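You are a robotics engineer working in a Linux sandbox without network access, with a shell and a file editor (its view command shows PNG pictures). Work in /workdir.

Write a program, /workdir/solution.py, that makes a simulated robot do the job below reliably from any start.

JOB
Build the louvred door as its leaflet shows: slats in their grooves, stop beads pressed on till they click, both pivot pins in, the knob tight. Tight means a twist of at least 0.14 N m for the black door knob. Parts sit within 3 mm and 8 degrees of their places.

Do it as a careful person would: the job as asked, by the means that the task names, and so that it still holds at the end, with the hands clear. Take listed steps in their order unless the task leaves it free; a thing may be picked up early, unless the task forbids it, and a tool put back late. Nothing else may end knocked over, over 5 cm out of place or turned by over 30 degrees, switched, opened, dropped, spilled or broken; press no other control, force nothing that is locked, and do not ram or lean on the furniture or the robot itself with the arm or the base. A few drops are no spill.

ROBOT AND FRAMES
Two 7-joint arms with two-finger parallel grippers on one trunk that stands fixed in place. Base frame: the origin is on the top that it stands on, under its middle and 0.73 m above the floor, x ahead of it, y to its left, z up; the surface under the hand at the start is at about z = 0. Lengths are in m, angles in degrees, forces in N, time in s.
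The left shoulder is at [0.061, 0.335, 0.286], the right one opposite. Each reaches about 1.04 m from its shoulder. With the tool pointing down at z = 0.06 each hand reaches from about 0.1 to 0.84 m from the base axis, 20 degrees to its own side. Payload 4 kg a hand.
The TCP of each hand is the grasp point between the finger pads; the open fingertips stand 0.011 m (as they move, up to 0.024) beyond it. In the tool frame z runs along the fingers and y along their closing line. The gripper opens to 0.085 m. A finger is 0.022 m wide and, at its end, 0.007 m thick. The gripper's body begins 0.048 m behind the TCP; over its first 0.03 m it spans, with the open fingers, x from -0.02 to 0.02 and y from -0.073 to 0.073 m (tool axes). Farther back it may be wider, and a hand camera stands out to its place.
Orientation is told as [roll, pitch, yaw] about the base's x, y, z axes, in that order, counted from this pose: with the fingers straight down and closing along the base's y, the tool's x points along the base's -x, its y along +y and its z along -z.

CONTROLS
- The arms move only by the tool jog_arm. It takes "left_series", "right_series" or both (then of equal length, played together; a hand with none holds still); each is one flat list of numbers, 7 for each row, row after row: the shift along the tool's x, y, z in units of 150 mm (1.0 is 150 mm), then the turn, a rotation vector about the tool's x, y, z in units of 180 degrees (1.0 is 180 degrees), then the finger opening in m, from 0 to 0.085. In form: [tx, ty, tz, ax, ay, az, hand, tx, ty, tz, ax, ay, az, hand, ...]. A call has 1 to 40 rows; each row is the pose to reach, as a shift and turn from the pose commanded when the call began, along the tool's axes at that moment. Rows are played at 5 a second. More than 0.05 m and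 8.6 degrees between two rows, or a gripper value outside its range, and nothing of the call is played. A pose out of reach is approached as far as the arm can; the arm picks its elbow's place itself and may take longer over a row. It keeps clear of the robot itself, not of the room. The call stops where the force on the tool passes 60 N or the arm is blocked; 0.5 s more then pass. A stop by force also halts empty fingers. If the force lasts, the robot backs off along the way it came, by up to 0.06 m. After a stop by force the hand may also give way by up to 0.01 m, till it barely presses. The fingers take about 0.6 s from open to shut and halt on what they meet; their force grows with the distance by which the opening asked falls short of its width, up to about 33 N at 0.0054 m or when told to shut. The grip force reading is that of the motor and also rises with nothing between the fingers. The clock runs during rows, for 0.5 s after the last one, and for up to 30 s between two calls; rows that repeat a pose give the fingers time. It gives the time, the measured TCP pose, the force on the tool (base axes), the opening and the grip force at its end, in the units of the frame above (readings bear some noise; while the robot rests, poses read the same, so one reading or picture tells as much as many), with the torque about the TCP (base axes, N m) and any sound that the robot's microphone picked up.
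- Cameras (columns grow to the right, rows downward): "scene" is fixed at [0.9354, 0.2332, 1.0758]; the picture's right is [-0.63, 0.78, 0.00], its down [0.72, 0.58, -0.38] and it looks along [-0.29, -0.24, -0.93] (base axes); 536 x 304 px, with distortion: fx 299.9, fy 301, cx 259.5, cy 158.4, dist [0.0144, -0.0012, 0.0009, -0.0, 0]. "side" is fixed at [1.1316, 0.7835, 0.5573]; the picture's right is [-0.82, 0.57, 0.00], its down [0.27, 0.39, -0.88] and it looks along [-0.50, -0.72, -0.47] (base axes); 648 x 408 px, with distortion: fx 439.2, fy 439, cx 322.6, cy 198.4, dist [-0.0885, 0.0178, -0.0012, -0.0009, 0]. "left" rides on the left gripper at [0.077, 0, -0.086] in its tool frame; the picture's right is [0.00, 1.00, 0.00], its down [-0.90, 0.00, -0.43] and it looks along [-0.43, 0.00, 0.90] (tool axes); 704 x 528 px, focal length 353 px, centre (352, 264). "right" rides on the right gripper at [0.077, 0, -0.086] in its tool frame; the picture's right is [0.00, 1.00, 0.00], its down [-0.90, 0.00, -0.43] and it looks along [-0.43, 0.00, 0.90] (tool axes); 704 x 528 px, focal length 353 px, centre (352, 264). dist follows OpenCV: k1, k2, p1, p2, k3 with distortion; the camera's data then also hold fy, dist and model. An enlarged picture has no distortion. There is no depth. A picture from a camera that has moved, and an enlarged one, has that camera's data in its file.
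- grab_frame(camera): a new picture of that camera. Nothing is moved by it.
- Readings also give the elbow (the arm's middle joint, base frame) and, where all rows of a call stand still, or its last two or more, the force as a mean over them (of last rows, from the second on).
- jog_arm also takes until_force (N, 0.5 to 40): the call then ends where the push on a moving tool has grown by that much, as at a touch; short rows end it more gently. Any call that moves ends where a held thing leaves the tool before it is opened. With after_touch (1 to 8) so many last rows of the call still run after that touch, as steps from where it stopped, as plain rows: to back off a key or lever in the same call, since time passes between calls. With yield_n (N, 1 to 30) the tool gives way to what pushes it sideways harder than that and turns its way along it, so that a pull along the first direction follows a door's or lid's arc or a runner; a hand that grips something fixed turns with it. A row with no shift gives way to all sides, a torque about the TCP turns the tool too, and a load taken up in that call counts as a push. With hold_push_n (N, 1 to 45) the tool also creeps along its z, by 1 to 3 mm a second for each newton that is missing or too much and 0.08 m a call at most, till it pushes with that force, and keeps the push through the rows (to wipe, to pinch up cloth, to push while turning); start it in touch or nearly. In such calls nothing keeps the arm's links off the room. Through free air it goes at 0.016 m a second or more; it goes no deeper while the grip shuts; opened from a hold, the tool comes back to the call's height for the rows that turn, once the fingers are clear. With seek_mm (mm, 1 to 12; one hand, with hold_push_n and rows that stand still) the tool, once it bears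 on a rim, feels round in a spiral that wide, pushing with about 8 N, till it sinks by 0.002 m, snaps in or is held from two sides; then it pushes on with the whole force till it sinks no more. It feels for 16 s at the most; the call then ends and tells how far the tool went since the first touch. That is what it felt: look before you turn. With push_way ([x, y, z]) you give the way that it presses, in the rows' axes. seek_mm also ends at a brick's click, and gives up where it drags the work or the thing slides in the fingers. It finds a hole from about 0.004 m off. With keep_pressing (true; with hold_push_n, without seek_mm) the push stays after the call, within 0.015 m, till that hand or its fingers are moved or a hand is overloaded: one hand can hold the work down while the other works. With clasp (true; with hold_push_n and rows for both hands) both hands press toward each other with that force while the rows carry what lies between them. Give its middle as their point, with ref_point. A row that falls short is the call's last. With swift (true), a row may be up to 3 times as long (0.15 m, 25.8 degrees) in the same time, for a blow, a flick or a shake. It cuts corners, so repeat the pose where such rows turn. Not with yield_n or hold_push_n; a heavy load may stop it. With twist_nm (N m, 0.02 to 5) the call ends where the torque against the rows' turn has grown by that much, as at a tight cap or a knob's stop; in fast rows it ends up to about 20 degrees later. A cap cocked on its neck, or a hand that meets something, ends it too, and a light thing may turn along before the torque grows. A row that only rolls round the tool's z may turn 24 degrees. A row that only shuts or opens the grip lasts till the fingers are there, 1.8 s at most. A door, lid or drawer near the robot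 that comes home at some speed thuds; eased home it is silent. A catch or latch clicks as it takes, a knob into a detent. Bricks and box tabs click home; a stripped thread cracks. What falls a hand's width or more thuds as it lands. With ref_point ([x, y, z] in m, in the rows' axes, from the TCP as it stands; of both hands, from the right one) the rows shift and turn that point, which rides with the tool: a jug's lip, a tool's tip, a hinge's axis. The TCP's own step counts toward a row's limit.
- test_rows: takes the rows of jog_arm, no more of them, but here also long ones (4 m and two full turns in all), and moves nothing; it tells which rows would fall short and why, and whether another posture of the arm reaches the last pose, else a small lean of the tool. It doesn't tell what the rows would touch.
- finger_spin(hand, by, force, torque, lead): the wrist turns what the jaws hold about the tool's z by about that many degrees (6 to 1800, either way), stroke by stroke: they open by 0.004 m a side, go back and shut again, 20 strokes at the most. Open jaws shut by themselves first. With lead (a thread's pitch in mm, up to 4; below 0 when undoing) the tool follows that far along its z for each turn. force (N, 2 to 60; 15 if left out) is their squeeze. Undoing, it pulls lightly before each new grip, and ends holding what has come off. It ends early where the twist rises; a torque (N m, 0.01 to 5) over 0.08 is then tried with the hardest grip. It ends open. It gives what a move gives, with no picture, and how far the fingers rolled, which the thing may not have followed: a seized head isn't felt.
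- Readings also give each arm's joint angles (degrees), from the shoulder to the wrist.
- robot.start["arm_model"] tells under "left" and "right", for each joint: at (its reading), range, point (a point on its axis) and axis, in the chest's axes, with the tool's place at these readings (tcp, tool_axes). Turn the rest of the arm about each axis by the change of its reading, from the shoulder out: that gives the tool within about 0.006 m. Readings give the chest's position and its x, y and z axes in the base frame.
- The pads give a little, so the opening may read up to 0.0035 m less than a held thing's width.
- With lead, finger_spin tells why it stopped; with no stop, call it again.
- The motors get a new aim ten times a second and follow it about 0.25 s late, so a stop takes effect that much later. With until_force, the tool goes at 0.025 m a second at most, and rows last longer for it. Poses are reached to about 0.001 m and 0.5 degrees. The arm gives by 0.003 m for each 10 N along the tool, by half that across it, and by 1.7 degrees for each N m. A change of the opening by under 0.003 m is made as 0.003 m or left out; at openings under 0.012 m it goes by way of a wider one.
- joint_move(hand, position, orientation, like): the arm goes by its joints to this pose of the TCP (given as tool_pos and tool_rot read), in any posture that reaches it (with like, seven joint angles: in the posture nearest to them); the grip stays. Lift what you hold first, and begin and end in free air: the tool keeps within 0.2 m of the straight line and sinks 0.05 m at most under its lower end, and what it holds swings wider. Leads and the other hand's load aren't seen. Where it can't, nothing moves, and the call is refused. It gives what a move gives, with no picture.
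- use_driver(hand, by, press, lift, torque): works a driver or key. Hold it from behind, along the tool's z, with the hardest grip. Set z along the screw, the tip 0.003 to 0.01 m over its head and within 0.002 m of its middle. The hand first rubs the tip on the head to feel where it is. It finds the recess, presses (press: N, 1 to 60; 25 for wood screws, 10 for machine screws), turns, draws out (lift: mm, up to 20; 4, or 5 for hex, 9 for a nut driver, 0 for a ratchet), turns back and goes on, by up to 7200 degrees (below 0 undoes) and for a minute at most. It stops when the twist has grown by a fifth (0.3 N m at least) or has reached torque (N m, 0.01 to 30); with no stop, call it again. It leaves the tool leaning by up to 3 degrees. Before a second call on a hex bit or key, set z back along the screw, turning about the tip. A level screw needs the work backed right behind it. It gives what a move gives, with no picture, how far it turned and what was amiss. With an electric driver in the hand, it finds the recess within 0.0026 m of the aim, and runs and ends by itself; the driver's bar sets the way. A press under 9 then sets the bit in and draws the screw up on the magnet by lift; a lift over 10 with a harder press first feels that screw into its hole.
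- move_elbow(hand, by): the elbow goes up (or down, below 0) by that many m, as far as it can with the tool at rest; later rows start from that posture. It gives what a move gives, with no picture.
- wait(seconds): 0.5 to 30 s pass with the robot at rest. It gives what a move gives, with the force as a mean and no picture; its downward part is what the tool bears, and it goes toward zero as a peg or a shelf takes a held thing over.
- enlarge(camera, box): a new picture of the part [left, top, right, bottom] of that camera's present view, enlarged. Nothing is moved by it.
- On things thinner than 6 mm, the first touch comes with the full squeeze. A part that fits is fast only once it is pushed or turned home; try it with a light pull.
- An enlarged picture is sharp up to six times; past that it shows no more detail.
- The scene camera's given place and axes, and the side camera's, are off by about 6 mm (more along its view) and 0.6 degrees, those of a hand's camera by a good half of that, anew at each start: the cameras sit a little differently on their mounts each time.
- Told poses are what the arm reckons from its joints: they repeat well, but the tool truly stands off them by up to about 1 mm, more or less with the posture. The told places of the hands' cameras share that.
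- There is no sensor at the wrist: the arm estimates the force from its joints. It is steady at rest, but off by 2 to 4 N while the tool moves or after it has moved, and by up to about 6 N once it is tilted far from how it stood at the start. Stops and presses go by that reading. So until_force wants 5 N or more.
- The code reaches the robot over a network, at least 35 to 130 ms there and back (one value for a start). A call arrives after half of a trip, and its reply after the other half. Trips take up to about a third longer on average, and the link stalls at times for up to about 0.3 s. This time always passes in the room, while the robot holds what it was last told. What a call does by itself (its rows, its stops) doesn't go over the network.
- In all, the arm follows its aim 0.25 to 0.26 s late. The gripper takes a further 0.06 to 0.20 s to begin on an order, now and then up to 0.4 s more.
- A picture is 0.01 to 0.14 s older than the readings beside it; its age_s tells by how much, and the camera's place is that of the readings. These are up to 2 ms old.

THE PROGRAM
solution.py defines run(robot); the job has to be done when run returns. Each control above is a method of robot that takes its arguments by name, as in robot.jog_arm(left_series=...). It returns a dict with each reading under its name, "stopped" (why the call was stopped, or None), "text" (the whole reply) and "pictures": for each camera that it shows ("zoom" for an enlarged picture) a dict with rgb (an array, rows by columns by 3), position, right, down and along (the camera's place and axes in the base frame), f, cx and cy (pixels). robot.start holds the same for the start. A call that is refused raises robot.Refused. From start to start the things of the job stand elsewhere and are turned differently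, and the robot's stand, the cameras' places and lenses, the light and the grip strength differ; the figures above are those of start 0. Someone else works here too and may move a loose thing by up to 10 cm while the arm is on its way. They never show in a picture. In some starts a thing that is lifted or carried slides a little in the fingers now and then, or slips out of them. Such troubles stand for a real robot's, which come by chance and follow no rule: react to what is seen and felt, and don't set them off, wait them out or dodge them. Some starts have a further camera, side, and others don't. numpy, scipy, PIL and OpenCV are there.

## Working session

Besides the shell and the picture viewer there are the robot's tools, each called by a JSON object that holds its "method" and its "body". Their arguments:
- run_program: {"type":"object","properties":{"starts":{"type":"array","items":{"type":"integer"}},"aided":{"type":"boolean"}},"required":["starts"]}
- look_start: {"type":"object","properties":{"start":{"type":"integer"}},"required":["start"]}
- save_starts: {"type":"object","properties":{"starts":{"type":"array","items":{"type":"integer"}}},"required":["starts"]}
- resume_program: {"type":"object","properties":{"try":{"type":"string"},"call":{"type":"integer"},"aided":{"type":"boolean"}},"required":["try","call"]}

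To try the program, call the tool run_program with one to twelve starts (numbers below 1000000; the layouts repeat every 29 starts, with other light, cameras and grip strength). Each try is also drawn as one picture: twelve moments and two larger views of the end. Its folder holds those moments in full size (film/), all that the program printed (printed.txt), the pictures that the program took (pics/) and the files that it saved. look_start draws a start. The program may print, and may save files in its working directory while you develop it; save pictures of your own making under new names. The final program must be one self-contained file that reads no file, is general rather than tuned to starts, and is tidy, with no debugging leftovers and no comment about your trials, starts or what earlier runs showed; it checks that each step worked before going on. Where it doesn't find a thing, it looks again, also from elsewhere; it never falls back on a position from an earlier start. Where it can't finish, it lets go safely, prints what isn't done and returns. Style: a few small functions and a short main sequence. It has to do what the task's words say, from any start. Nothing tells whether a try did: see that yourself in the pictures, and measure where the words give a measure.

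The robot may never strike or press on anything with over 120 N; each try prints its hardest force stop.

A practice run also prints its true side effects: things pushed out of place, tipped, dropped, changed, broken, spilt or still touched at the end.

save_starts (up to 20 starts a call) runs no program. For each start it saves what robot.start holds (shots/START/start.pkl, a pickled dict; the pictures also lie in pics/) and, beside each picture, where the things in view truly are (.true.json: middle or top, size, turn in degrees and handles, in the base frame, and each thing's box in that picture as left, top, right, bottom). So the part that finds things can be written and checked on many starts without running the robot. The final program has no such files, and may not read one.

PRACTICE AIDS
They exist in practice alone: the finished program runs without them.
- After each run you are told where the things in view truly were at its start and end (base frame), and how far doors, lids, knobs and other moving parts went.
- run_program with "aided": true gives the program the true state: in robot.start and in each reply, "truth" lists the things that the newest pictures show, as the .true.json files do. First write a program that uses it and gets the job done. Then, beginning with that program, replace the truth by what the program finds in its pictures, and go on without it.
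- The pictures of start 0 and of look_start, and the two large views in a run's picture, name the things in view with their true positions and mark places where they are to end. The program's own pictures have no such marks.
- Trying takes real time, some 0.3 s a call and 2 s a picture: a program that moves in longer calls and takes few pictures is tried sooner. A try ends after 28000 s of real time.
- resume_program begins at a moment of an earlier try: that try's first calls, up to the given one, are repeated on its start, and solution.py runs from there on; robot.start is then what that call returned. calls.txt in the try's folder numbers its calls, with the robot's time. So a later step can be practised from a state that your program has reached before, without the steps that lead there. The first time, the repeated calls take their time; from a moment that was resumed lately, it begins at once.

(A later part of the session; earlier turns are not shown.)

```bash
cd /workdir; cat dev/p1_core.py
```

```text
"""Builds the louvred door: slats, stop beads, pivot pins and knob, in the leaflet's order.

Lengths are in mm and angles in degrees. A pose is a 4 x 4 matrix. A hand's pose is that of
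the point between its shut fingertips. Parts are found by fitting their outlines to pictures.
"""
from dataclasses import dataclass
from itertools import product

import cv2
import numpy as np
from numpy.linalg import inv, norm
from scipy.ndimage import map_coordinates
from scipy.spatial.transform import Rotation

X, Y, Z = np.eye(3)


class Trouble(Exception):
    """A step did not work."""


# ---------------------------------------------------------------- poses

def shift(x=0.0, y=0.0, z=0.0):
    pose = np.eye(4)
    pose[:3, 3] = x, y, z
    return pose


def turn(axis, angle=1.0):
    pose = np.eye(4)
    pose[:3, :3] = Rotation.from_rotvec(np.multiply(axis, angle), degrees=True).as_matrix()
    return pose


def nudge(six):
    """The pose of a shift and a rotation vector."""
    return shift(*six[:3]) @ turn(six[3:6])


def as_six(pose):
    return np.r_[pose[:3, 3], Rotation.from_matrix(pose[:3, :3]).as_rotvec(degrees=True)]


def apply(pose, points):
    return np.asarray(points, float) @ pose[:3, :3].T + pose[:3, 3]


def at_height(pose, z):
    return shift(z=z - pose[2, 3]) @ pose


def down(yaw):
    """Fingers straight down; at yaw 0 they close along y with the camera on the near side."""
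    return turn(Z, yaw) @ turn(Y, 180)


# ---------------------------------------------------------------- shapes, as lists of convex pieces

def box(xs, ys, zs):
    return np.array(list(product(xs, ys, zs)), float)


def lathe(*rings):
    """A round piece about z, from (radius, z) pairs."""
    angles = np.linspace(0, 2 * np.pi, 24, endpoint=False)
    return np.array([(r * np.cos(a), r * np.sin(a), z) for r, z in rings for a in angles])


def gripper_shape(opening):
    pieces = []
    for s in (-1, 1):
        pad = opening / 2
        pieces.append(np.vstack([box((-11, 11), (s * pad, s * (pad + 8)), [0]),
                                 box((-12, 12), (s * pad, s * (pad + 14)), [-38])]))
        pieces.append(np.vstack([box((-14, 14), (s * pad, s * (pad + 31)), [-38]),
                                 box((-20, 20), (s * min(pad, 8), s * 70), [-85])]))
    return pieces


def placed(pose, shape):
    return [apply(pose, piece) for piece in shape]


# The door's axes: origin under its middle at table height, y along the stiles.
BOARD_TOP, DOOR_TOP, BAY_Y = 12, 60, 96
STILE_CUTS = np.linspace(-208, 208, 9)
DOOR = ([box((s * 71, s * 103), ys, (26, DOOR_TOP)) for s in (-1, 1) for ys in zip(STILE_CUTS, STILE_CUTS[1:])]
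        + [box((-71, 71), (y - 16, y + 16), (26, DOOR_TOP)) for y in (-192, 0, 192)])
HALF_JIG = ([box((-900, 900), (0, 900), (-50, 0)), box((-110, 215), (0, 412), (0, BOARD_TOP)),
             box((-103, 103), (125, 155), (0, 26)), box((-30, 30), (208, 220), (0, 40)),
             box((99, 113), (316, 355), (0, 29)), box((-3, 3), (0, 3), (DOOR_TOP, 72))]
            + [box((x - 5, x + 5), (241, 421), (0, 22)) for x in (-85, 25)]
            + [box((s * 103, s * 115), (125, 155), (0, 40)) for s in (-1, 1)]
            + [box((162, 198), (y - 4, y + 4), (0, 19)) for y in (85, 165, 280, 360)]
            + [box((x - 3, x + 3), (y - 3, y + 3), (DOOR_TOP, 69)) for x in (-83, 83) for y in (41, 151)])
FIXTURES = DOOR + HALF_JIG + [piece * (1, -1, 1) for piece in HALF_JIG]
# The two pegs under a bead, in the axes of that bead when it is home.
PEGS = [lathe((2.5, -5.5), (2.5, 2), (1.6, 3.5)) + x * X for x in (-55, 55)]


# ---------------------------------------------------------------- pictures

def camera_pose(picture):
    axes = np.array([picture[k] for k in ("right", "down", "along")], float).T
    pose = shift(*np.multiply(picture["position"], 1000))
    pose[:3, :3] = Rotation.from_matrix(axes).as_matrix()
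    return pose


class View:
    """A picture with its camera's pose. `blockers` are pieces that hide whatever lies behind them."""

    def __init__(self, picture, pose=None, blockers=(), gain=1.0):
        self.rgb = cv2.GaussianBlur(np.float32(picture["rgb"] * np.asarray(gain)), (0, 0), 0.7)
        self.pose = camera_pose(picture) if pose is None else pose
        self.focal = np.array([picture["f"], picture.get("fy", picture["f"])])
        self.centre = np.array([picture["cx"], picture["cy"]]) - 0.5
        self.dist = np.array(picture.get("dist", np.zeros(5)), float)
        self.size = np.array(self.rgb.shape[1::-1])
        self.blockers = list(blockers)

    def project(self, points):
        """Pixels of points; NaN for those behind the camera."""
        q = apply(inv(self.pose), points)
        xy = q[..., :2] / np.where(q[..., 2:] > 5, q[..., 2:], np.nan)
        k1, k2, _, _, k3 = self.dist
        r2 = np.minimum((xy ** 2).sum(-1, keepdims=True), 2.0)
        return xy * (1 + r2 * (k1 + r2 * (k2 + r2 * k3))) * self.focal + self.centre

    def colours(self, pixels):
        at = np.nan_to_num(np.moveaxis(pixels[..., ::-1], -1, 0), nan=-1.0)
        return np.stack([map_coordinates(self.rgb[..., c], at, order=1) for c in range(3)], -1)

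    def shows(self, pixels, hidden_by=(), margin=2.0):
        """Which pixels lie in the picture, clear of the fingers and of further pieces."""
        clear = ((pixels > margin) & (pixels < self.size - 1 - margin)).all(-1)
        for piece in self.blockers + list(hidden_by):
            clear &= ~within(self.project(piece), pixels, margin)
        return clear


def hull(pixels):
    """Indices of the hull's corners, with each side's unit outward normal."""
    order = cv2.convexHull(pixels.astype(np.float32), returnPoints=False)[:, 0]
    sides = pixels[np.roll(order, -1)] - pixels[order]
    return order, sides[:, ::-1] * (1, -1) / (norm(sides, axis=1, keepdims=True) + 1e-9)


def within(corners, pixels, margin=0.0):
    corners = corners[np.isfinite(corners[:, 0])]
    if len(corners) < 3:
        return np.zeros(pixels.shape[:-1], bool)
    order, normals = hull(corners)
    return (pixels @ normals.T - (corners[order] * normals).sum(1) < margin).all(-1)


def outline(view, shape, pose, spacing, hidden_by=()):
    """Points of a shape on its visible outline, and the outward normals in the picture."""
    corners = [view.project(apply(pose, piece)) for piece in shape]
    points, normals = [np.zeros((0, 3))], [np.zeros((0, 2))]
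    for piece, pixels in zip(shape, corners):
        if np.isfinite(pixels).all():
            order, outward = hull(pixels)
            for a, b, normal in zip(order, np.roll(order, -1), outward):
                count = int(np.clip(np.ceil(norm(pixels[b] - pixels[a]) / spacing), 1, 120))
                points.append(piece[a] + np.outer((np.arange(count) + 0.5) / count, piece[b] - piece[a]))
                normals.append(np.tile(normal, (count, 1)))
    points, normals = np.vstack(points), np.vstack(normals)
    pixels = view.project(apply(pose, points))
    keep = view.shows(pixels, hidden_by, 3.0)
    for others in corners:
        keep &= ~within(others, pixels + 2 * normals)
    return points[keep], normals[keep]


def whiteness(rgb):
    return rgb[..., 2]


def greenness(rgb):
    return 3 * (rgb[..., 1] - rgb[..., 0])


def woodiness(rgb):
    return 2 * (rgb[..., 0] - rgb[..., 2])


def darkness(rgb):
    return rgb[..., 2] - 2.5 * rgb[..., 0]


def colour_names(rgb):
    """For colours balanced so that the door is white."""
    red, green, blue = rgb.T
    return np.select([red > 1.34 * blue, green < 76, green > 1.04 * red], ["wood", "black", "green"], "white")


def edge_offsets(view, pixels, normals, reach, tint):
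    """How far along each normal the tint falls most steeply."""
    steps = np.arange(-reach - 1, reach + 1.01, 0.5)
    line = pixels[:, None] + steps[:, None] * normals[:, None]
    aside = normals[:, None, ::-1] * (1, -1)
    rgb = sum(view.colours(line + k * aside) for k in (-1, 0, 1)) / 3
    fall = tint(rgb[:, :-2]) - tint(rgb[:, 2:])
    steps = steps[1:-1]
    middle = fall[:, 1:-1]
    peaks = (middle >= fall[:, :-2]) & (middle > fall[:, 2:]) & (middle > 3.5)
    score = peaks * np.sqrt(np.abs(middle)) * np.exp(-0.5 * (steps[1:-1] / reach) ** 2)
    best, rows = score.argmax(1) + 1, np.arange(len(pixels))
    a, b, c = (fall[rows, best + k] for k in (-1, 0, 1))
    offsets = steps[best] + 0.25 * (a - c) / np.minimum(a - 2 * b + c, -1e-6)
    return np.where(score.max(1) > 0, offsets, np.nan)


def fit(views, shape, place, spread, reaches, tint, spacing=8, hidden_by=()):
    """Finds the numbers for which the shape at place(numbers) fits the edges in the views.

    `spread` is how large each number may be, `reaches` the search widths in pixels, round by
    round. Returns the numbers and the share of the outline that lies on an edge.
    """
    spread = np.array(spread, float)
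    numbers = np.zeros(len(spread))
    for reach in reaches:
        pose, seen, total = place(numbers), [], 0
        for view in views:
            points, normals = outline(view, shape, pose, spacing, hidden_by)
            pixels = view.project(apply(pose, points))
            offsets = edge_offsets(view, pixels, normals, reach, tint) if len(points) else np.zeros(0)
            found = np.isfinite(offsets)
            seen.append((view, points[found], normals[found], ((pixels * normals).sum(1) + offsets)[found]))
            total += len(points)

        def gaps(scaled):
            pose = place(scaled * spread)
            return np.nan_to_num(np.concatenate([(view.project(apply(pose, points)) * normals).sum(1) - goal
                                                 for view, points, normals, goal in seen]))

        scaled = numbers / spread
        slopes = np.column_stack([gaps(scaled + step) - gaps(scaled - step)
                                  for step in 0.01 * np.eye(len(spread))]) / 0.02
        gap, change, noise = gaps(scaled), np.zeros(len(spread)), max(0.4, reach / 4)
        for _ in range(15):
            weighted = slopes.T / (noise ** 2 + (gap + slopes @ change) ** 2)
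            change = -np.linalg.solve(weighted @ slopes + np.eye(len(spread)), weighted @ gap + scaled)
        numbers = (scaled + change) * spread
    return numbers, (np.abs(gaps(scaled + change)) < max(1.0, reaches[-1] / 2.5)).sum() / max(total, 12)


def locate(views, shape, guess, spread, reaches, tint, **options):
    """The pose of a shape near a guess (`spread`: six numbers in its own axes), and the fit's share."""
    numbers, share = fit(views, shape, lambda six: guess @ nudge(six), spread, reaches, tint, **options)
    return guess @ nudge(numbers), share


def colours_at(views, points):
    """The colours of those of the points that the views show."""
    return np.vstack([view.colours(pixels)[view.shows(pixels)] for view in views for pixels in [view.project(points)]])


def plan_view(view, origin, z, xs, ys):
    """The picture laid out on a level plane; rows run along x. Also tells what is in view."""
    pixels = view.project(apply(origin, box(xs, ys, [z]))).reshape(len(xs), len(ys), 2)
    return view.colours(pixels), view.shows(pixels)


# ---------------------------------------------------------------- hands

FINGERTIP = shift(z=24.3)
WRIST, ARM_REACH = 333.8, 715
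OPEN = 85
POSTURE = [-30, 25, -25, 85, 10, 75, 5]


class Hand:
    """One arm with its gripper and camera.

    `sign` is 1 on the left and -1 on the right, `door` the door's pose as this arm reckons it
    and `rest` the pose in which it can put down what it holds.
    """

    def __init__(self, robot, side, kit):
        self.robot, self.side, self.sign, self.kit = robot, side, 1 if side == "left" else -1, kit
        self.other = self.door = self.rest = None
        chest = np.array(robot.start["chest axes"]).T
        joint = robot.start["arm_model"][side]["point"][1]
        self.shoulder = 1000 * (robot.start["chest position"] + chest @ joint)
        self.grip, self.heard, self.gain = OPEN, "", 1.0
        self.read(robot.start)
        self.lens = inv(self.pose) @ camera_pose(robot.start["pictures"][side])

    def read(self, reply):
        self.reply = reply
        told = shift(*np.multiply(reply[self.side + "_tool_pos"], 1000))
        roll, pitch, yaw = reply[self.side + "_tool_rot"]
        self.pose = told @ turn(Z, yaw) @ turn(Y, pitch) @ turn(X, roll) @ down(0) @ FINGERTIP
        self.opening = 1000 * reply[self.side + "_width"]
        self.force = np.array(reply[self.side + "_force"])
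        self.heard += " ".join(line for line in reply.get("text", "").splitlines() if line.startswith("heard"))
        return reply

    def reaches(self, pose):
        return norm(apply(pose, -WRIST * Z) - self.shoulder) < ARM_REACH

    def move(self, *way, step=45, **options):
        """Goes through poses. A number in the way sets the opening, None waits for a row."""
        rows, last = [], self.pose @ inv(FINGERTIP)
        base = last
        for goal in way:
            if np.ndim(goal) == 0:
                self.grip = self.grip if goal is None else goal
                rows.append((last, self.grip))
                continue
            six = as_six(inv(last) @ goal @ inv(FINGERTIP))
            count = max(1, int(np.ceil(max(norm(six[:3]) / step, norm(six[3:]) / 8))))
            rows += [(last @ nudge(six * (i + 1) / count), self.grip) for i in range(count)]
            last = rows[-1][0]
        for first in range(0, len(rows), 40):
            series = [np.r_[as_six(inv(base) @ pose) / np.repeat([150, 180], 3), grip / 1000]
                      for pose, grip in rows[first:first + 40]]
            base = rows[first:first + 40][-1][0]
            reply = self.robot.jog_arm(**{self.side + "_series": np.ravel(series).tolist()}, **options)
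            if self.read(reply)["stopped"]:
                break
        return self.reply

    def go(self, *way, **options):
        """A move through free air, which has to arrive."""
        goal = [pose for pose in way if np.ndim(pose)][-1]
        for _ in range(3):
            if self.move(*way, None, **options)["stopped"]:
                raise Trouble(f"the {self.side} hand was stopped: {self.reply['stopped']}")
            miss = as_six(inv(goal) @ self.pose)
            if norm(miss[:3]) < 2.5 and norm(miss[3:]) < 1.2:
                return
            way = [goal]
        raise Trouble(f"the {self.side} hand fell short of its goal")

    def press(self, way, force, rows=10, **options):
        """Creeps along a direction until it pushes with this force."""
        way = self.pose[:3, :3].T @ way
        return self.move(*[None] * rows, hold_push_n=force, push_way=way.tolist(), **options)

    def unwind(self, pose):
        """Goes to a pose with the hand turned outward and the elbow up, well inside the joints' ranges."""
        tcp = pose @ inv(FINGERTIP)
        angles = Rotation.from_matrix((pose @ inv(down(0)))[:3, :3]).as_euler("xyz", degrees=True)
        self.read(self.robot.joint_move(hand=self.side, position=(tcp[:3, 3] / 1000).tolist(),
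                                        orientation=angles.tolist(), like=POSTURE))

    def risen(self, z):
        return at_height(self.pose, max(self.pose[2, 3], z))

    def lift(self, z=140):
        """Goes straight up, then turns to the usual attitude."""
        above = self.risen(z)
        self.go(self.risen(min(z, 95)), leaning(self, shift(*above[:3, 3]) @ down(180), 0))

    def holds(self):
        return self.grip == 0 and self.opening > 3

    def look(self):
        picture = self.robot.grab_frame(camera=self.side)["pictures"][self.side]
        fingers = [piece for hand in (self, self.other) for piece in placed(hand.pose, gripper_shape(hand.opening))]
        return View(picture, self.pose @ self.lens, fingers, self.gain)


# ---------------------------------------------------------------- finding the door

def spot_door(view):
    """The best match of the white frame in a picture of the table: (score, pose)."""
    xs, ys = np.arange(250, 950, 4.0), np.arange(-560, 560, 4.0)
    x, y = np.abs(np.meshgrid(np.arange(-124, 125, 4), np.arange(-228, 229, 4), indexing="ij"))
    frame = np.float32((x < 103) & (y < 208) & ((x > 71) | (y > 176) | (y < 16)))
    matches = []
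    for yaw in range(-30, 31, 3):
        rgb, seen = plan_view(view, turn(Z, yaw), DOOR_TOP, xs, ys)
        scores = cv2.matchTemplate(whiteness(rgb), frame, cv2.TM_CCOEFF_NORMED)
        scores *= cv2.matchTemplate(np.float32(seen), frame / frame.sum(), cv2.TM_CCORR) > 0.7
        i, j = np.unravel_index(scores.argmax(), scores.shape)
        matches.append((scores[i, j], turn(Z, yaw) @ shift(xs[i] + 124, ys[j] + 228)))
    return max(matches, key=lambda match: match[0])


def find_door(robot, hands):
    """Roughly where the door lies: by the scene camera or else by a hand's camera from above."""
    for hand in hands:
        hand.unwind(shift(480, hand.sign * 450, 330) @ down(180))
    score, door = spot_door(View(robot.grab_frame(camera="scene")["pictures"]["scene"]))
    for hand in hands:
        if score < 0.55:
            aside = hand.pose
            hand.go(shift(480, hand.sign * 60, 380) @ turn(Y, -25) @ down(180))
            score, door = spot_door(hand.look())
            hand.go(aside)
    if score < 0.55:
        raise Trouble("the door frame is not to be seen")
    return door


def leaning(hand, pose, headroom=45):
    """The pose, leant back about the door's length by as much as the arm's reach needs."""
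    for lean in range(0, 45, 2):
        leant = shift(*pose[:3, 3]) @ turn(hand.door[:3, 1], -lean) @ shift(*-pose[:3, 3]) @ pose
        if hand.reaches(shift(z=headroom) @ leant):
            return leant
    raise Trouble(f"a place is out of the {hand.side} arm's reach")


def calibrate(hand, door):
    """Views the bare frame from several sides to learn where it lies, how the camera sits and its colour cast."""
    s, views, hand.door = hand.sign, [], door
    for pose in (shift(20, s * 220, 170) @ down(180),
                 shift(0, s * 150, 170) @ down(s * 90),
                 shift(0, s * 20, 130) @ turn(Y, -30) @ down(180),
                 shift(0, s * 40, 170) @ down(s * 270),
                 shift(0, s * 110, 130) @ turn(X, -s * 35) @ down(180)):
        pose = leaning(hand, door @ pose, 0)
        hand.go(at_height(pose, 190), pose, None)
        views.append(hand.look())
    save('calib_' + hand.side, {str(i): v for i, v in enumerate(views)} | dict(door=door))
    door, _ = locate(views, DOOR, door, (20, 20, 5, 0.01, 0.01, 4), (30, 20, 12), whiteness, spacing=20)
    told = [view.pose for view in views]

    def place(numbers):
        for view, pose in zip(views, told):
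            view.pose = pose @ nudge(numbers[3:])
        return at_height(door, 0) @ shift(*numbers[:2]) @ turn(Z, numbers[2])

    numbers, share = fit(views, DOOR, place, (5, 5, 1, 4, 4, 8, 0.5, 0.5, 0.5), (20, 12, 6, 3, 2), whiteness, spacing=12)
    if share < 0.5:
        raise Trouble(f"the {hand.side} camera does not see the frame clearly")
    hand.lens, hand.door = hand.lens @ nudge(numbers[3:]), place(numbers)
    stiles = apply(hand.door, box((-95, 95), range(-190, 191, 20), [DOOR_TOP]))
    hand.gain = 220 / np.median(colours_at(views, stiles), axis=0)
    log(hand.side, 'mount', numbers[3:], 'door', as_six(hand.door), share)


def sight_door(hand, views, hidden_by=(), reaches=(10, 5, 2)):
    """The door's pose by pictures close to the work, where the arm's errors are the same."""
    hidden_by = fitted_pieces(hand) + list(hidden_by)
    spread = np.array([1.5, 1.5, 0.4, 0.02, 0.02, 0.1]) * (reaches[0] / 10, reaches[0] / 10, 1, 1, 1, reaches[0] / 10)
    door, share = locate(views, DOOR, hand.door, spread, reaches, whiteness, hidden_by=hidden_by)
    log('door', as_six(inv(hand.door) @ door), share)
    if share < 0.55:
        return hand.door
    if share > 0.7 and norm(door[:2, 3] - hand.door[:2, 3]) > 2.5:
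        yaw = as_six(inv(hand.door) @ door)[5]
        moved = shift(*door[:2, 3]) @ turn(Z, yaw) @ shift(*-hand.door[:2, 3])
        hand.door, hand.other.door = moved @ hand.door, moved @ hand.other.door
    return door


def park(hand):
    pose = hand.door @ shift(-40, hand.sign * 420, 220) @ down(180)
    try:
        hand.lift()
        hand.go(OPEN, pose)
        wound = np.abs(np.subtract(hand.reply[hand.side + "_joint angles"], POSTURE))[3:].max() > 70
    except Trouble:
        hand.move(hand.risen(220))
        wound = True
    log('park', hand.side, hand.reply[hand.side + "_joint angles"], wound)
    if wound:
        hand.unwind(at_height(pose, 300))
```

```bash
cd /workdir; cat dev/p2_parts.py
```

```text
# ---------------------------------------------------------------- the parts and their places

@dataclass(eq=False)
class Kind:
    """A kind of part. In its own axes the fingers usually come from +z and close along y."""
    name: str
    shape: list
    colour: str
    tint: object
    patch: tuple    # its length and width, seen from above
    lies: list      # ways in which it may lie on the table
    turns: list     # turns that leave it looking the same
    grips: list     # (hand's pose, cost) for taking it up wherever it lies


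def grip_at(x, z, lean=0):
    return shift(x, 0, z) @ turn(Y, -lean) @ down(180)


def strip_grips(width, height):
    """Grips across a long strip: square to its faces if that can be, else at a slant."""
    grips = []
    for roll, x, lean in product(range(0, 180, 15), (0, -25, 25, -50, 50), (0, -12, 12, -24, 24)):
        top = (width * abs(np.sin(np.radians(roll))) + height * abs(np.cos(np.radians(roll)))) / 2
        square = roll % 90 == 0
        for rank, z in enumerate([top - 12, -top - 2, 1.2 - top][0 if square and top > 8 else 1:]):
            cost = 12 * (not square) + abs(x) / 10 + abs(lean) / 4 + 2 * rank
            grips.append((turn(X, roll) @ grip_at(x, z + abs(lean) / 6, lean), cost))
    return grips


FLIPS = [np.eye(4), turn(X, 180), turn(Y, 180), turn(Z, 180)]
SLAT = Kind("slat", [np.vstack([box((-77, 77), (-3, 3), (-14.5, 14.5)), box((-77, 77), (-1.5, 1.5), (-16, 16))])],
            "white", whiteness, (154, 32), [turn(X, roll) for roll in (50, 90, 130)], FLIPS, strip_grips(6, 32))
BEAD = Kind("stop bead", [box((-78, 78), (-12, 12), (-5.5, 5.5))],
            "green", greenness, (156, 24), [turn(X, roll) for roll in (0, 60, 120)], FLIPS, strip_grips(24, 11))
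# The pin's x runs from the middle of its collar to the tip of its plug.
PIN = Kind("pivot pin", placed(turn(Y, 90), [lathe((5, 2), (5, 24.5), (3.8, 26)), lathe((9, -2), (9, 2)),
                                             lathe((5, -2), (5, -19), (4, -20))]),
           "white", whiteness, (36, 16), [np.eye(4), turn(Z, 180)], [turn(X, roll) for roll in range(0, 360, 15)],
           [(shift(-1.5) @ turn(Z, yaw) @ grip_at(0, -6, lean), yaw / 90 + abs(lean) / 4)
            for yaw in (0, 180) for lean in (0, -12, 12, -24, 24)])
# The knob's z runs from its stem to its crown.
KNOB = Kind("knob", [lathe((9, -2), (16, 2.5), (16, 12), (12, 16)), lathe((9, -16), (9, -2))],
            "black", darkness, (34, 32), FLIPS[:2] + [turn(Z, yaw) @ turn(Y, 70) for yaw in range(0, 360, 45)],
            [turn(Z, yaw) for yaw in range(0, 360, 15)],
            [(grip_at(0, 7, lean) @ shift(z=10), abs(lean) / 6) for lean in range(-36, 73, 6)]
            + [(turn(X, 180) @ grip_at(0, 6 + lean / 8, lean), 10) for lean in range(0, 43, 6)])


@dataclass(eq=False)
class Spot:
    """A place for a part, in the door's axes, on the side of the hand with this sign."""
    kind: Kind
    sign: int
    pose: np.ndarray
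    in_door: bool
    filled: bool


def lay_out_kit():
    kit = [Spot(KNOB, 0, shift(z=DOOR_TOP + 16), True, False)]
    for s in (1, -1):
        inward = turn(Z, -s * 90)
        pairs = [(SLAT, shift(-30, s * (256 + 30 * k), 28),
                  shift(0, s * BAY_Y + (k - 2.5) * 23.86, 43.3) @ turn(X, -38)) for k in range(6)]
        pairs += [(BEAD, shift(180, s * y, 24.5) @ inward, shift(x, s * BAY_Y, 65.5) @ inward)
                  for y, x in ((125, -83), (320, 83))]
        pairs += [(PIN, shift(106, s * 337, 29) @ inward, shift(90.5, s * 210, 43) @ inward)]
        for kind, rack, home in pairs:
            kit += [Spot(kind, s, rack, False, True), Spot(kind, s, home, True, False)]
    return kit


def spots(hand, kind):
    return [spot for spot in hand.kit if spot.kind is kind and spot.sign in (0, hand.sign)]


def fitted_pieces(hand):
    return [piece for spot in hand.kit if spot.in_door and spot.filled
            for piece in placed(hand.door @ spot.pose, spot.kind.shape)]


def lies_at(hand, spot, part):
    offsets = (as_six(inv(hand.door @ spot.pose) @ part @ turned) for turned in spot.kind.turns)
    return any(norm(offset[:3]) < 5 and norm(offset[3:]) < 14 for offset in offsets)


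# ---------------------------------------------------------------- searching for a part

def look_around(hand, x, y):
    """Pictures of a place on the table from three sides."""
    views = []
    hand.lift()
    for yaw in (90, 180, 270):
        hand.go(OPEN, leaning(hand, hand.door @ shift(x, y, 190) @ down(yaw), 0))
        views.append(hand.look())
    hand.lift()
    sight_door(hand, views, reaches=(30, 15, 6, 2))
    return views


def patches(view, door, kind):
    """Even patches of a part's colour and size, as poses on a level 30 mm above the table."""
    xs, ys = np.arange(-170.0, 450), np.arange(-620.0, 620)
    rgb, seen = plan_view(view, door, 30, xs, ys)
    tint = kind.tint(rgb)
    tint -= cv2.morphologyEx(tint, cv2.MORPH_GRADIENT, np.ones((3, 3)))
    found = []
    for level in np.linspace(np.median(tint[seen]), tint[seen].max(), 32)[3:]:
        for contour in cv2.findContours(np.uint8((tint > level) & seen), cv2.RETR_LIST, cv2.CHAIN_APPROX_SIMPLE)[0]:
            (j, i), sides, angle = cv2.minAreaRect(contour)
            length, width = np.sort(sides)[::-1] / kind.patch
            solid = cv2.contourArea(contour) > 0.55 * sides[0] * sides[1]
            if 0.55 < length < 1.6 and 0.3 < width < 1.5 and solid:
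                pose = door @ shift(xs[0] + i, ys[0] + j, 30) @ turn(Z, 90 * (sides[0] > sides[1]) - angle)
                if all(norm(pose[:3, 3] - other[:3, 3]) > 6 for other in found):
                    found.append(pose)
    return found


def guesses(views, door, kind):
    """Poses in which a part could make one of the patches."""
    for view in views:
        for patch in patches(view, door, kind):
            ray = patch[:3, 3] - view.pose[:3, 3]
            for z, lie in product((18, 42, 66), kind.lies):
                yield shift(*ray * (z - 30) / ray[2]) @ patch @ lie


def distances(hand, points, fixtures, parts):
    """How far each point is from the nearest of some fixtures and of the parts at some spots."""
    solids = [(np.eye(4), piece) for piece in fixtures] + [(spot.pose, np.vstack(spot.kind.shape)) for spot in parts]
    nearest = np.full(len(points), np.inf)
    for pose, piece in solids:
        local = apply(inv(hand.door @ pose), points)
        nearest = np.minimum(nearest, np.maximum(piece.min(0) - local, local - piece.max(0)).max(1))
    return nearest


def likeness(hand, views, kind, part):
    """From 0 to 1: how much of a fitted outline has the part's colour, unless a known thing is there."""
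    low, high = kind.shape[0].min(0), kind.shape[0].max(0)
    inside = apply(part, low + (high - low) * box(*(np.linspace(0.15, 0.85, count) for count in (9, 4, 4))))
    alike = [spot for spot in hand.kit if spot.filled and spot.kind.colour == kind.colour]
    known = distances(hand, inside, DOOR if kind.colour == "white" else [], alike) < 4
    colours = colours_at(views, inside)
    if known.mean() > 0.65 or not -3 < part[2, 3] < 110 or len(colours) < len(inside):
        return 0.0
    if kind is PIN:
        plug, spindle = (colours_at(views, apply(part, box(end * np.arange(8, 17), (-2, 0, 2), [0]))) for end in (1, -1))
        if len(plug) == 0 or len(spindle) == 0 or plug[:, 0].mean() < spindle[:, 0].mean():
            return 0.0
    return float(np.mean(colour_names(colours) == kind.colour))


def find_in(hand, views, kind):
    """The likeliest pose of a stray part in the pictures, with a score from 0 to 1."""
    def refined(candidates, spread, reaches, spacing):
        fits = [locate(views, kind.shape, pose, spread, reaches, kind.tint, spacing=spacing) for pose in candidates]
        return sorted(((share * likeness(hand, views, kind, pose), pose) for pose, share in fits), key=lambda f: -f[0])

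    spread = (8, 8, 8, 20, 8, 5) if kind is not KNOB else (8, 8, 8, 10, 10, 0.01)
    rough = refined(guesses(views, hand.door, kind), spread, (14, 7), 10)[:10]
    free = [hand.door @ spot.pose for spot in spots(hand, kind) if not spot.filled]
    fine = refined([pose for _, pose in rough] + free, spread, (7, 4, 2, 2), 4)
    return fine[0]


def search(hand, kind, places):
    """Looks round each of the places, given on the left of the door's axes, until the part is found."""
    for x, y in places:
        views = look_around(hand, x, hand.sign * y)
        save(f'search_{hand.reply["time"]:.0f}', {str(i): v for i, v in enumerate(views)} | dict(door=hand.door, kind=kind.name, side=hand.side, filled=[s.filled for s in hand.kit]))
        score, part = find_in(hand, views, kind)
        log('search', kind.name, x, y, as_six(inv(hand.door) @ part), score)
        if score > 0.45:
            return part
    return None


# ---------------------------------------------------------------- taking a part up

def clearance(hand, pose, opening):
    """How far the fingers, the space between them and the camera stay from all that is in its place."""
    corners = np.array(gripper_shape(opening) + [box((-11, 11), (-opening / 3, opening / 3), (-38, 0)),
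                                                 box((55, 100), (-25, 25), (-135, -105))])
    points = apply(pose, ((corners[:, :, None] + corners[:, None]) / 2).reshape(-1, 3))
    return distances(hand, points, FIXTURES, [spot for spot in hand.kit if spot.filled]).min()


def jaw_gap(kind, grip):
    return np.ptp(apply(inv(grip), np.vstack(kind.shape))[:, 1]) + 11


def choose_grip(hand, kind, part, grips, steepest=48):
    """The best of the grips that is within reach and has room, or None."""
    options = []
    for (grip, cost), turned in product(grips, kind.turns):
        pose = part @ turned @ grip
        tilt = np.degrees(np.arccos(np.clip(-pose[2, 2], -1, 1)))
        if tilt < steepest and pose[0, 0] > -0.7 and hand.reaches(shift(z=45) @ pose):
            options.append((cost + tilt / 6 - 3 * pose[0, 0], turned @ grip))
    best, chosen = np.inf, None
    for cost, grip in sorted(options, key=lambda option: option[0]):
        if cost < best:
            room = clearance(hand, part @ grip, jaw_gap(kind, grip))
            if room > 0.3 and cost + 3 * max(0, 4 - room) < best:
                best, chosen = cost + 3 * max(0, 4 - room), grip
    return chosen


def pick(hand, kind, part, grip):
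    """Looks at a part from close by and grips it. Returns the part's pose in the hand."""
    near = part @ grip @ shift(z=-42)
    hand.go(hand.risen(110), jaw_gap(kind, grip), at_height(near, max(110, near[2, 3])), near)

    def place(n):
        return shift(*part[:3, 3] + n[:3]) @ turn(Z, n[3]) @ shift(*-part[:3, 3]) @ part @ turn(X, n[4])

    view = hand.look()
    numbers, share = fit([view], kind.shape, place, (3, 3, 0.4, 1.5, 1), (12, 6, 2), kind.tint, spacing=4)
    log('pick', kind.name, numbers, share)
    save(f'pick_{hand.reply["time"]:.0f}', dict(view=view, part=part, found=place(numbers), kind=kind.name))
    if share < 0.45:
        raise Trouble(f"a {kind.name} is not where it was")
    part = place(numbers)
    goal = part @ grip
    hand.go(goal @ shift(z=-18))
    hand.move(goal, None, step=6, until_force=12)
    if norm(hand.pose[:3, 3] - goal[:3, 3]) > 3.5:
        raise Trouble(f"the fingers met something beside a {kind.name}")
    hand.move(0)
    log('grip', hand.opening, as_six(inv(goal) @ hand.pose))
    if not hand.holds():
        raise Trouble(f"the fingers missed a {kind.name}")
    hand.rest = goal
    return min((inv(hand.pose) @ part @ turned for turned in kind.turns), key=lambda held: held[1, 1] + held[2, 2])


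def put_down(hand):
    hand.go(hand.risen(120), at_height(hand.rest, 120), shift(z=25) @ hand.rest)
    hand.move(shift(z=-2) @ hand.rest, step=4, until_force=8)
    hand.move(hand.opening + 12, None, None)


def take_over(hand, pose):
    """The other hand takes what this one holds, at a pose in which its fingers lie level."""
    helper = hand.other
    helper.go(pose @ shift(z=-45), pose, step=25)
    helper.move(0)
    log('taken', helper.opening, helper.force)
    if not helper.holds():
        raise Trouble("a part was lost between the hands")
    helper.rest = helper.door @ shift(0, helper.sign * BAY_Y, DOOR_TOP) @ down(180)
    hand.move(hand.opening + 24, None, None)
    hand.go(hand.pose @ shift(z=-70), step=25)


def meeting(hand):
    """Where the hands meet: x points at the other hand. Also gives that hand's attitude there."""
    return shift(hand.door[0, 3] - 60, 0, 220) @ turn(Z, -hand.sign * 90), turn(Y, 90) @ down(0)


def regrip(hand, kind, held, grip):
    """Changes the grip on a strip while the other hand holds it by one end."""
    part, level = meeting(hand)
    end = shift(58) @ level
    rolls = [part, part @ turn(X, -hand.sign * 90)]

    def ease(choice):
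        offer = choice[0] @ choice[1] @ inv(held)
        return hand.sign * (offer[1, 3] / 200 - offer[1, 2] / 2) - offer[2, 2]

    rolled, flip = max(product(rolls, FLIPS), key=ease)
    hand.other.go(50, rolled @ end @ shift(z=-130))
    hand.go(rolled @ flip @ inv(held))
    take_over(hand, rolled @ end)
    hand.other.go(part @ end)
    views = []
    for pose in (leaning(hand, shift(*part[:3, 3] + 60 * Z) @ down(180), 0), part @ grip @ shift(z=-55)):
        hand.go(OPEN, pose)
        views.append(hand.look())
    found, share = locate(views, kind.shape, part, (4, 3, 3, 2, 3, 2), (24, 12, 6, 2), kind.tint, spacing=5)
    log('regrip', as_six(inv(part) @ found), share)
    save(f'regrip_{hand.reply["time"]:.0f}', {str(i): v for i, v in enumerate(views)} | dict(part=part, found=found, kind=kind.name))
    held = pick(hand, kind, found, grip)
    hand.other.move(40, None, None)
    hand.other.go(hand.other.pose @ shift(z=-130))
    park(hand.other)
    hand.lift()
    return held


def take_stray(hand, kind, part, loose_grip, grip):
    """Takes up a part that lies astray and brings it into the grip that its step needs."""
    held = pick(hand, kind, part, loose_grip)
    if kind is not PIN:
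        hand.rest = hand.door @ shift(-held[0, 3], hand.sign * BAY_Y, DOOR_TOP) @ down(180)
    hand.lift()
    across, along = abs(held[1, 1]), abs(held[1, 2])
    if kind is PIN or kind is BEAD and across > 0.95 or norm(as_six(held @ grip)) < 4:
        return held
    if max(across, along) < 0.99:
        raise Trouble(f"a {kind.name} has to be laid flat first")
    return regrip(hand, kind, held, grip)


def fetch(hand, kind, grip, stray):
    """Takes up the stray part if there is room for the fingers, else the next one from the rack."""
    racks = [spot for spot in spots(hand, kind) if not spot.in_door]
    loose_grip = None if stray is None else choose_grip(hand, kind, stray, [(grip, -15)] + kind.grips)
    if loose_grip is not None:
        held = take_stray(hand, kind, stray, loose_grip, grip)
        empty = next(spot for spot in racks if not spot.filled)
        hand.rest = hand.door @ empty.pose @ inv(held)
        return held
    for spot in racks:
        if spot.filled:
            spot.filled, part = False, hand.door @ spot.pose
            return pick(hand, kind, part, inv(part) @ leaning(hand, part @ grip, 55))
    raise Trouble(f"a {kind.name} is lost or cannot be gripped")
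```

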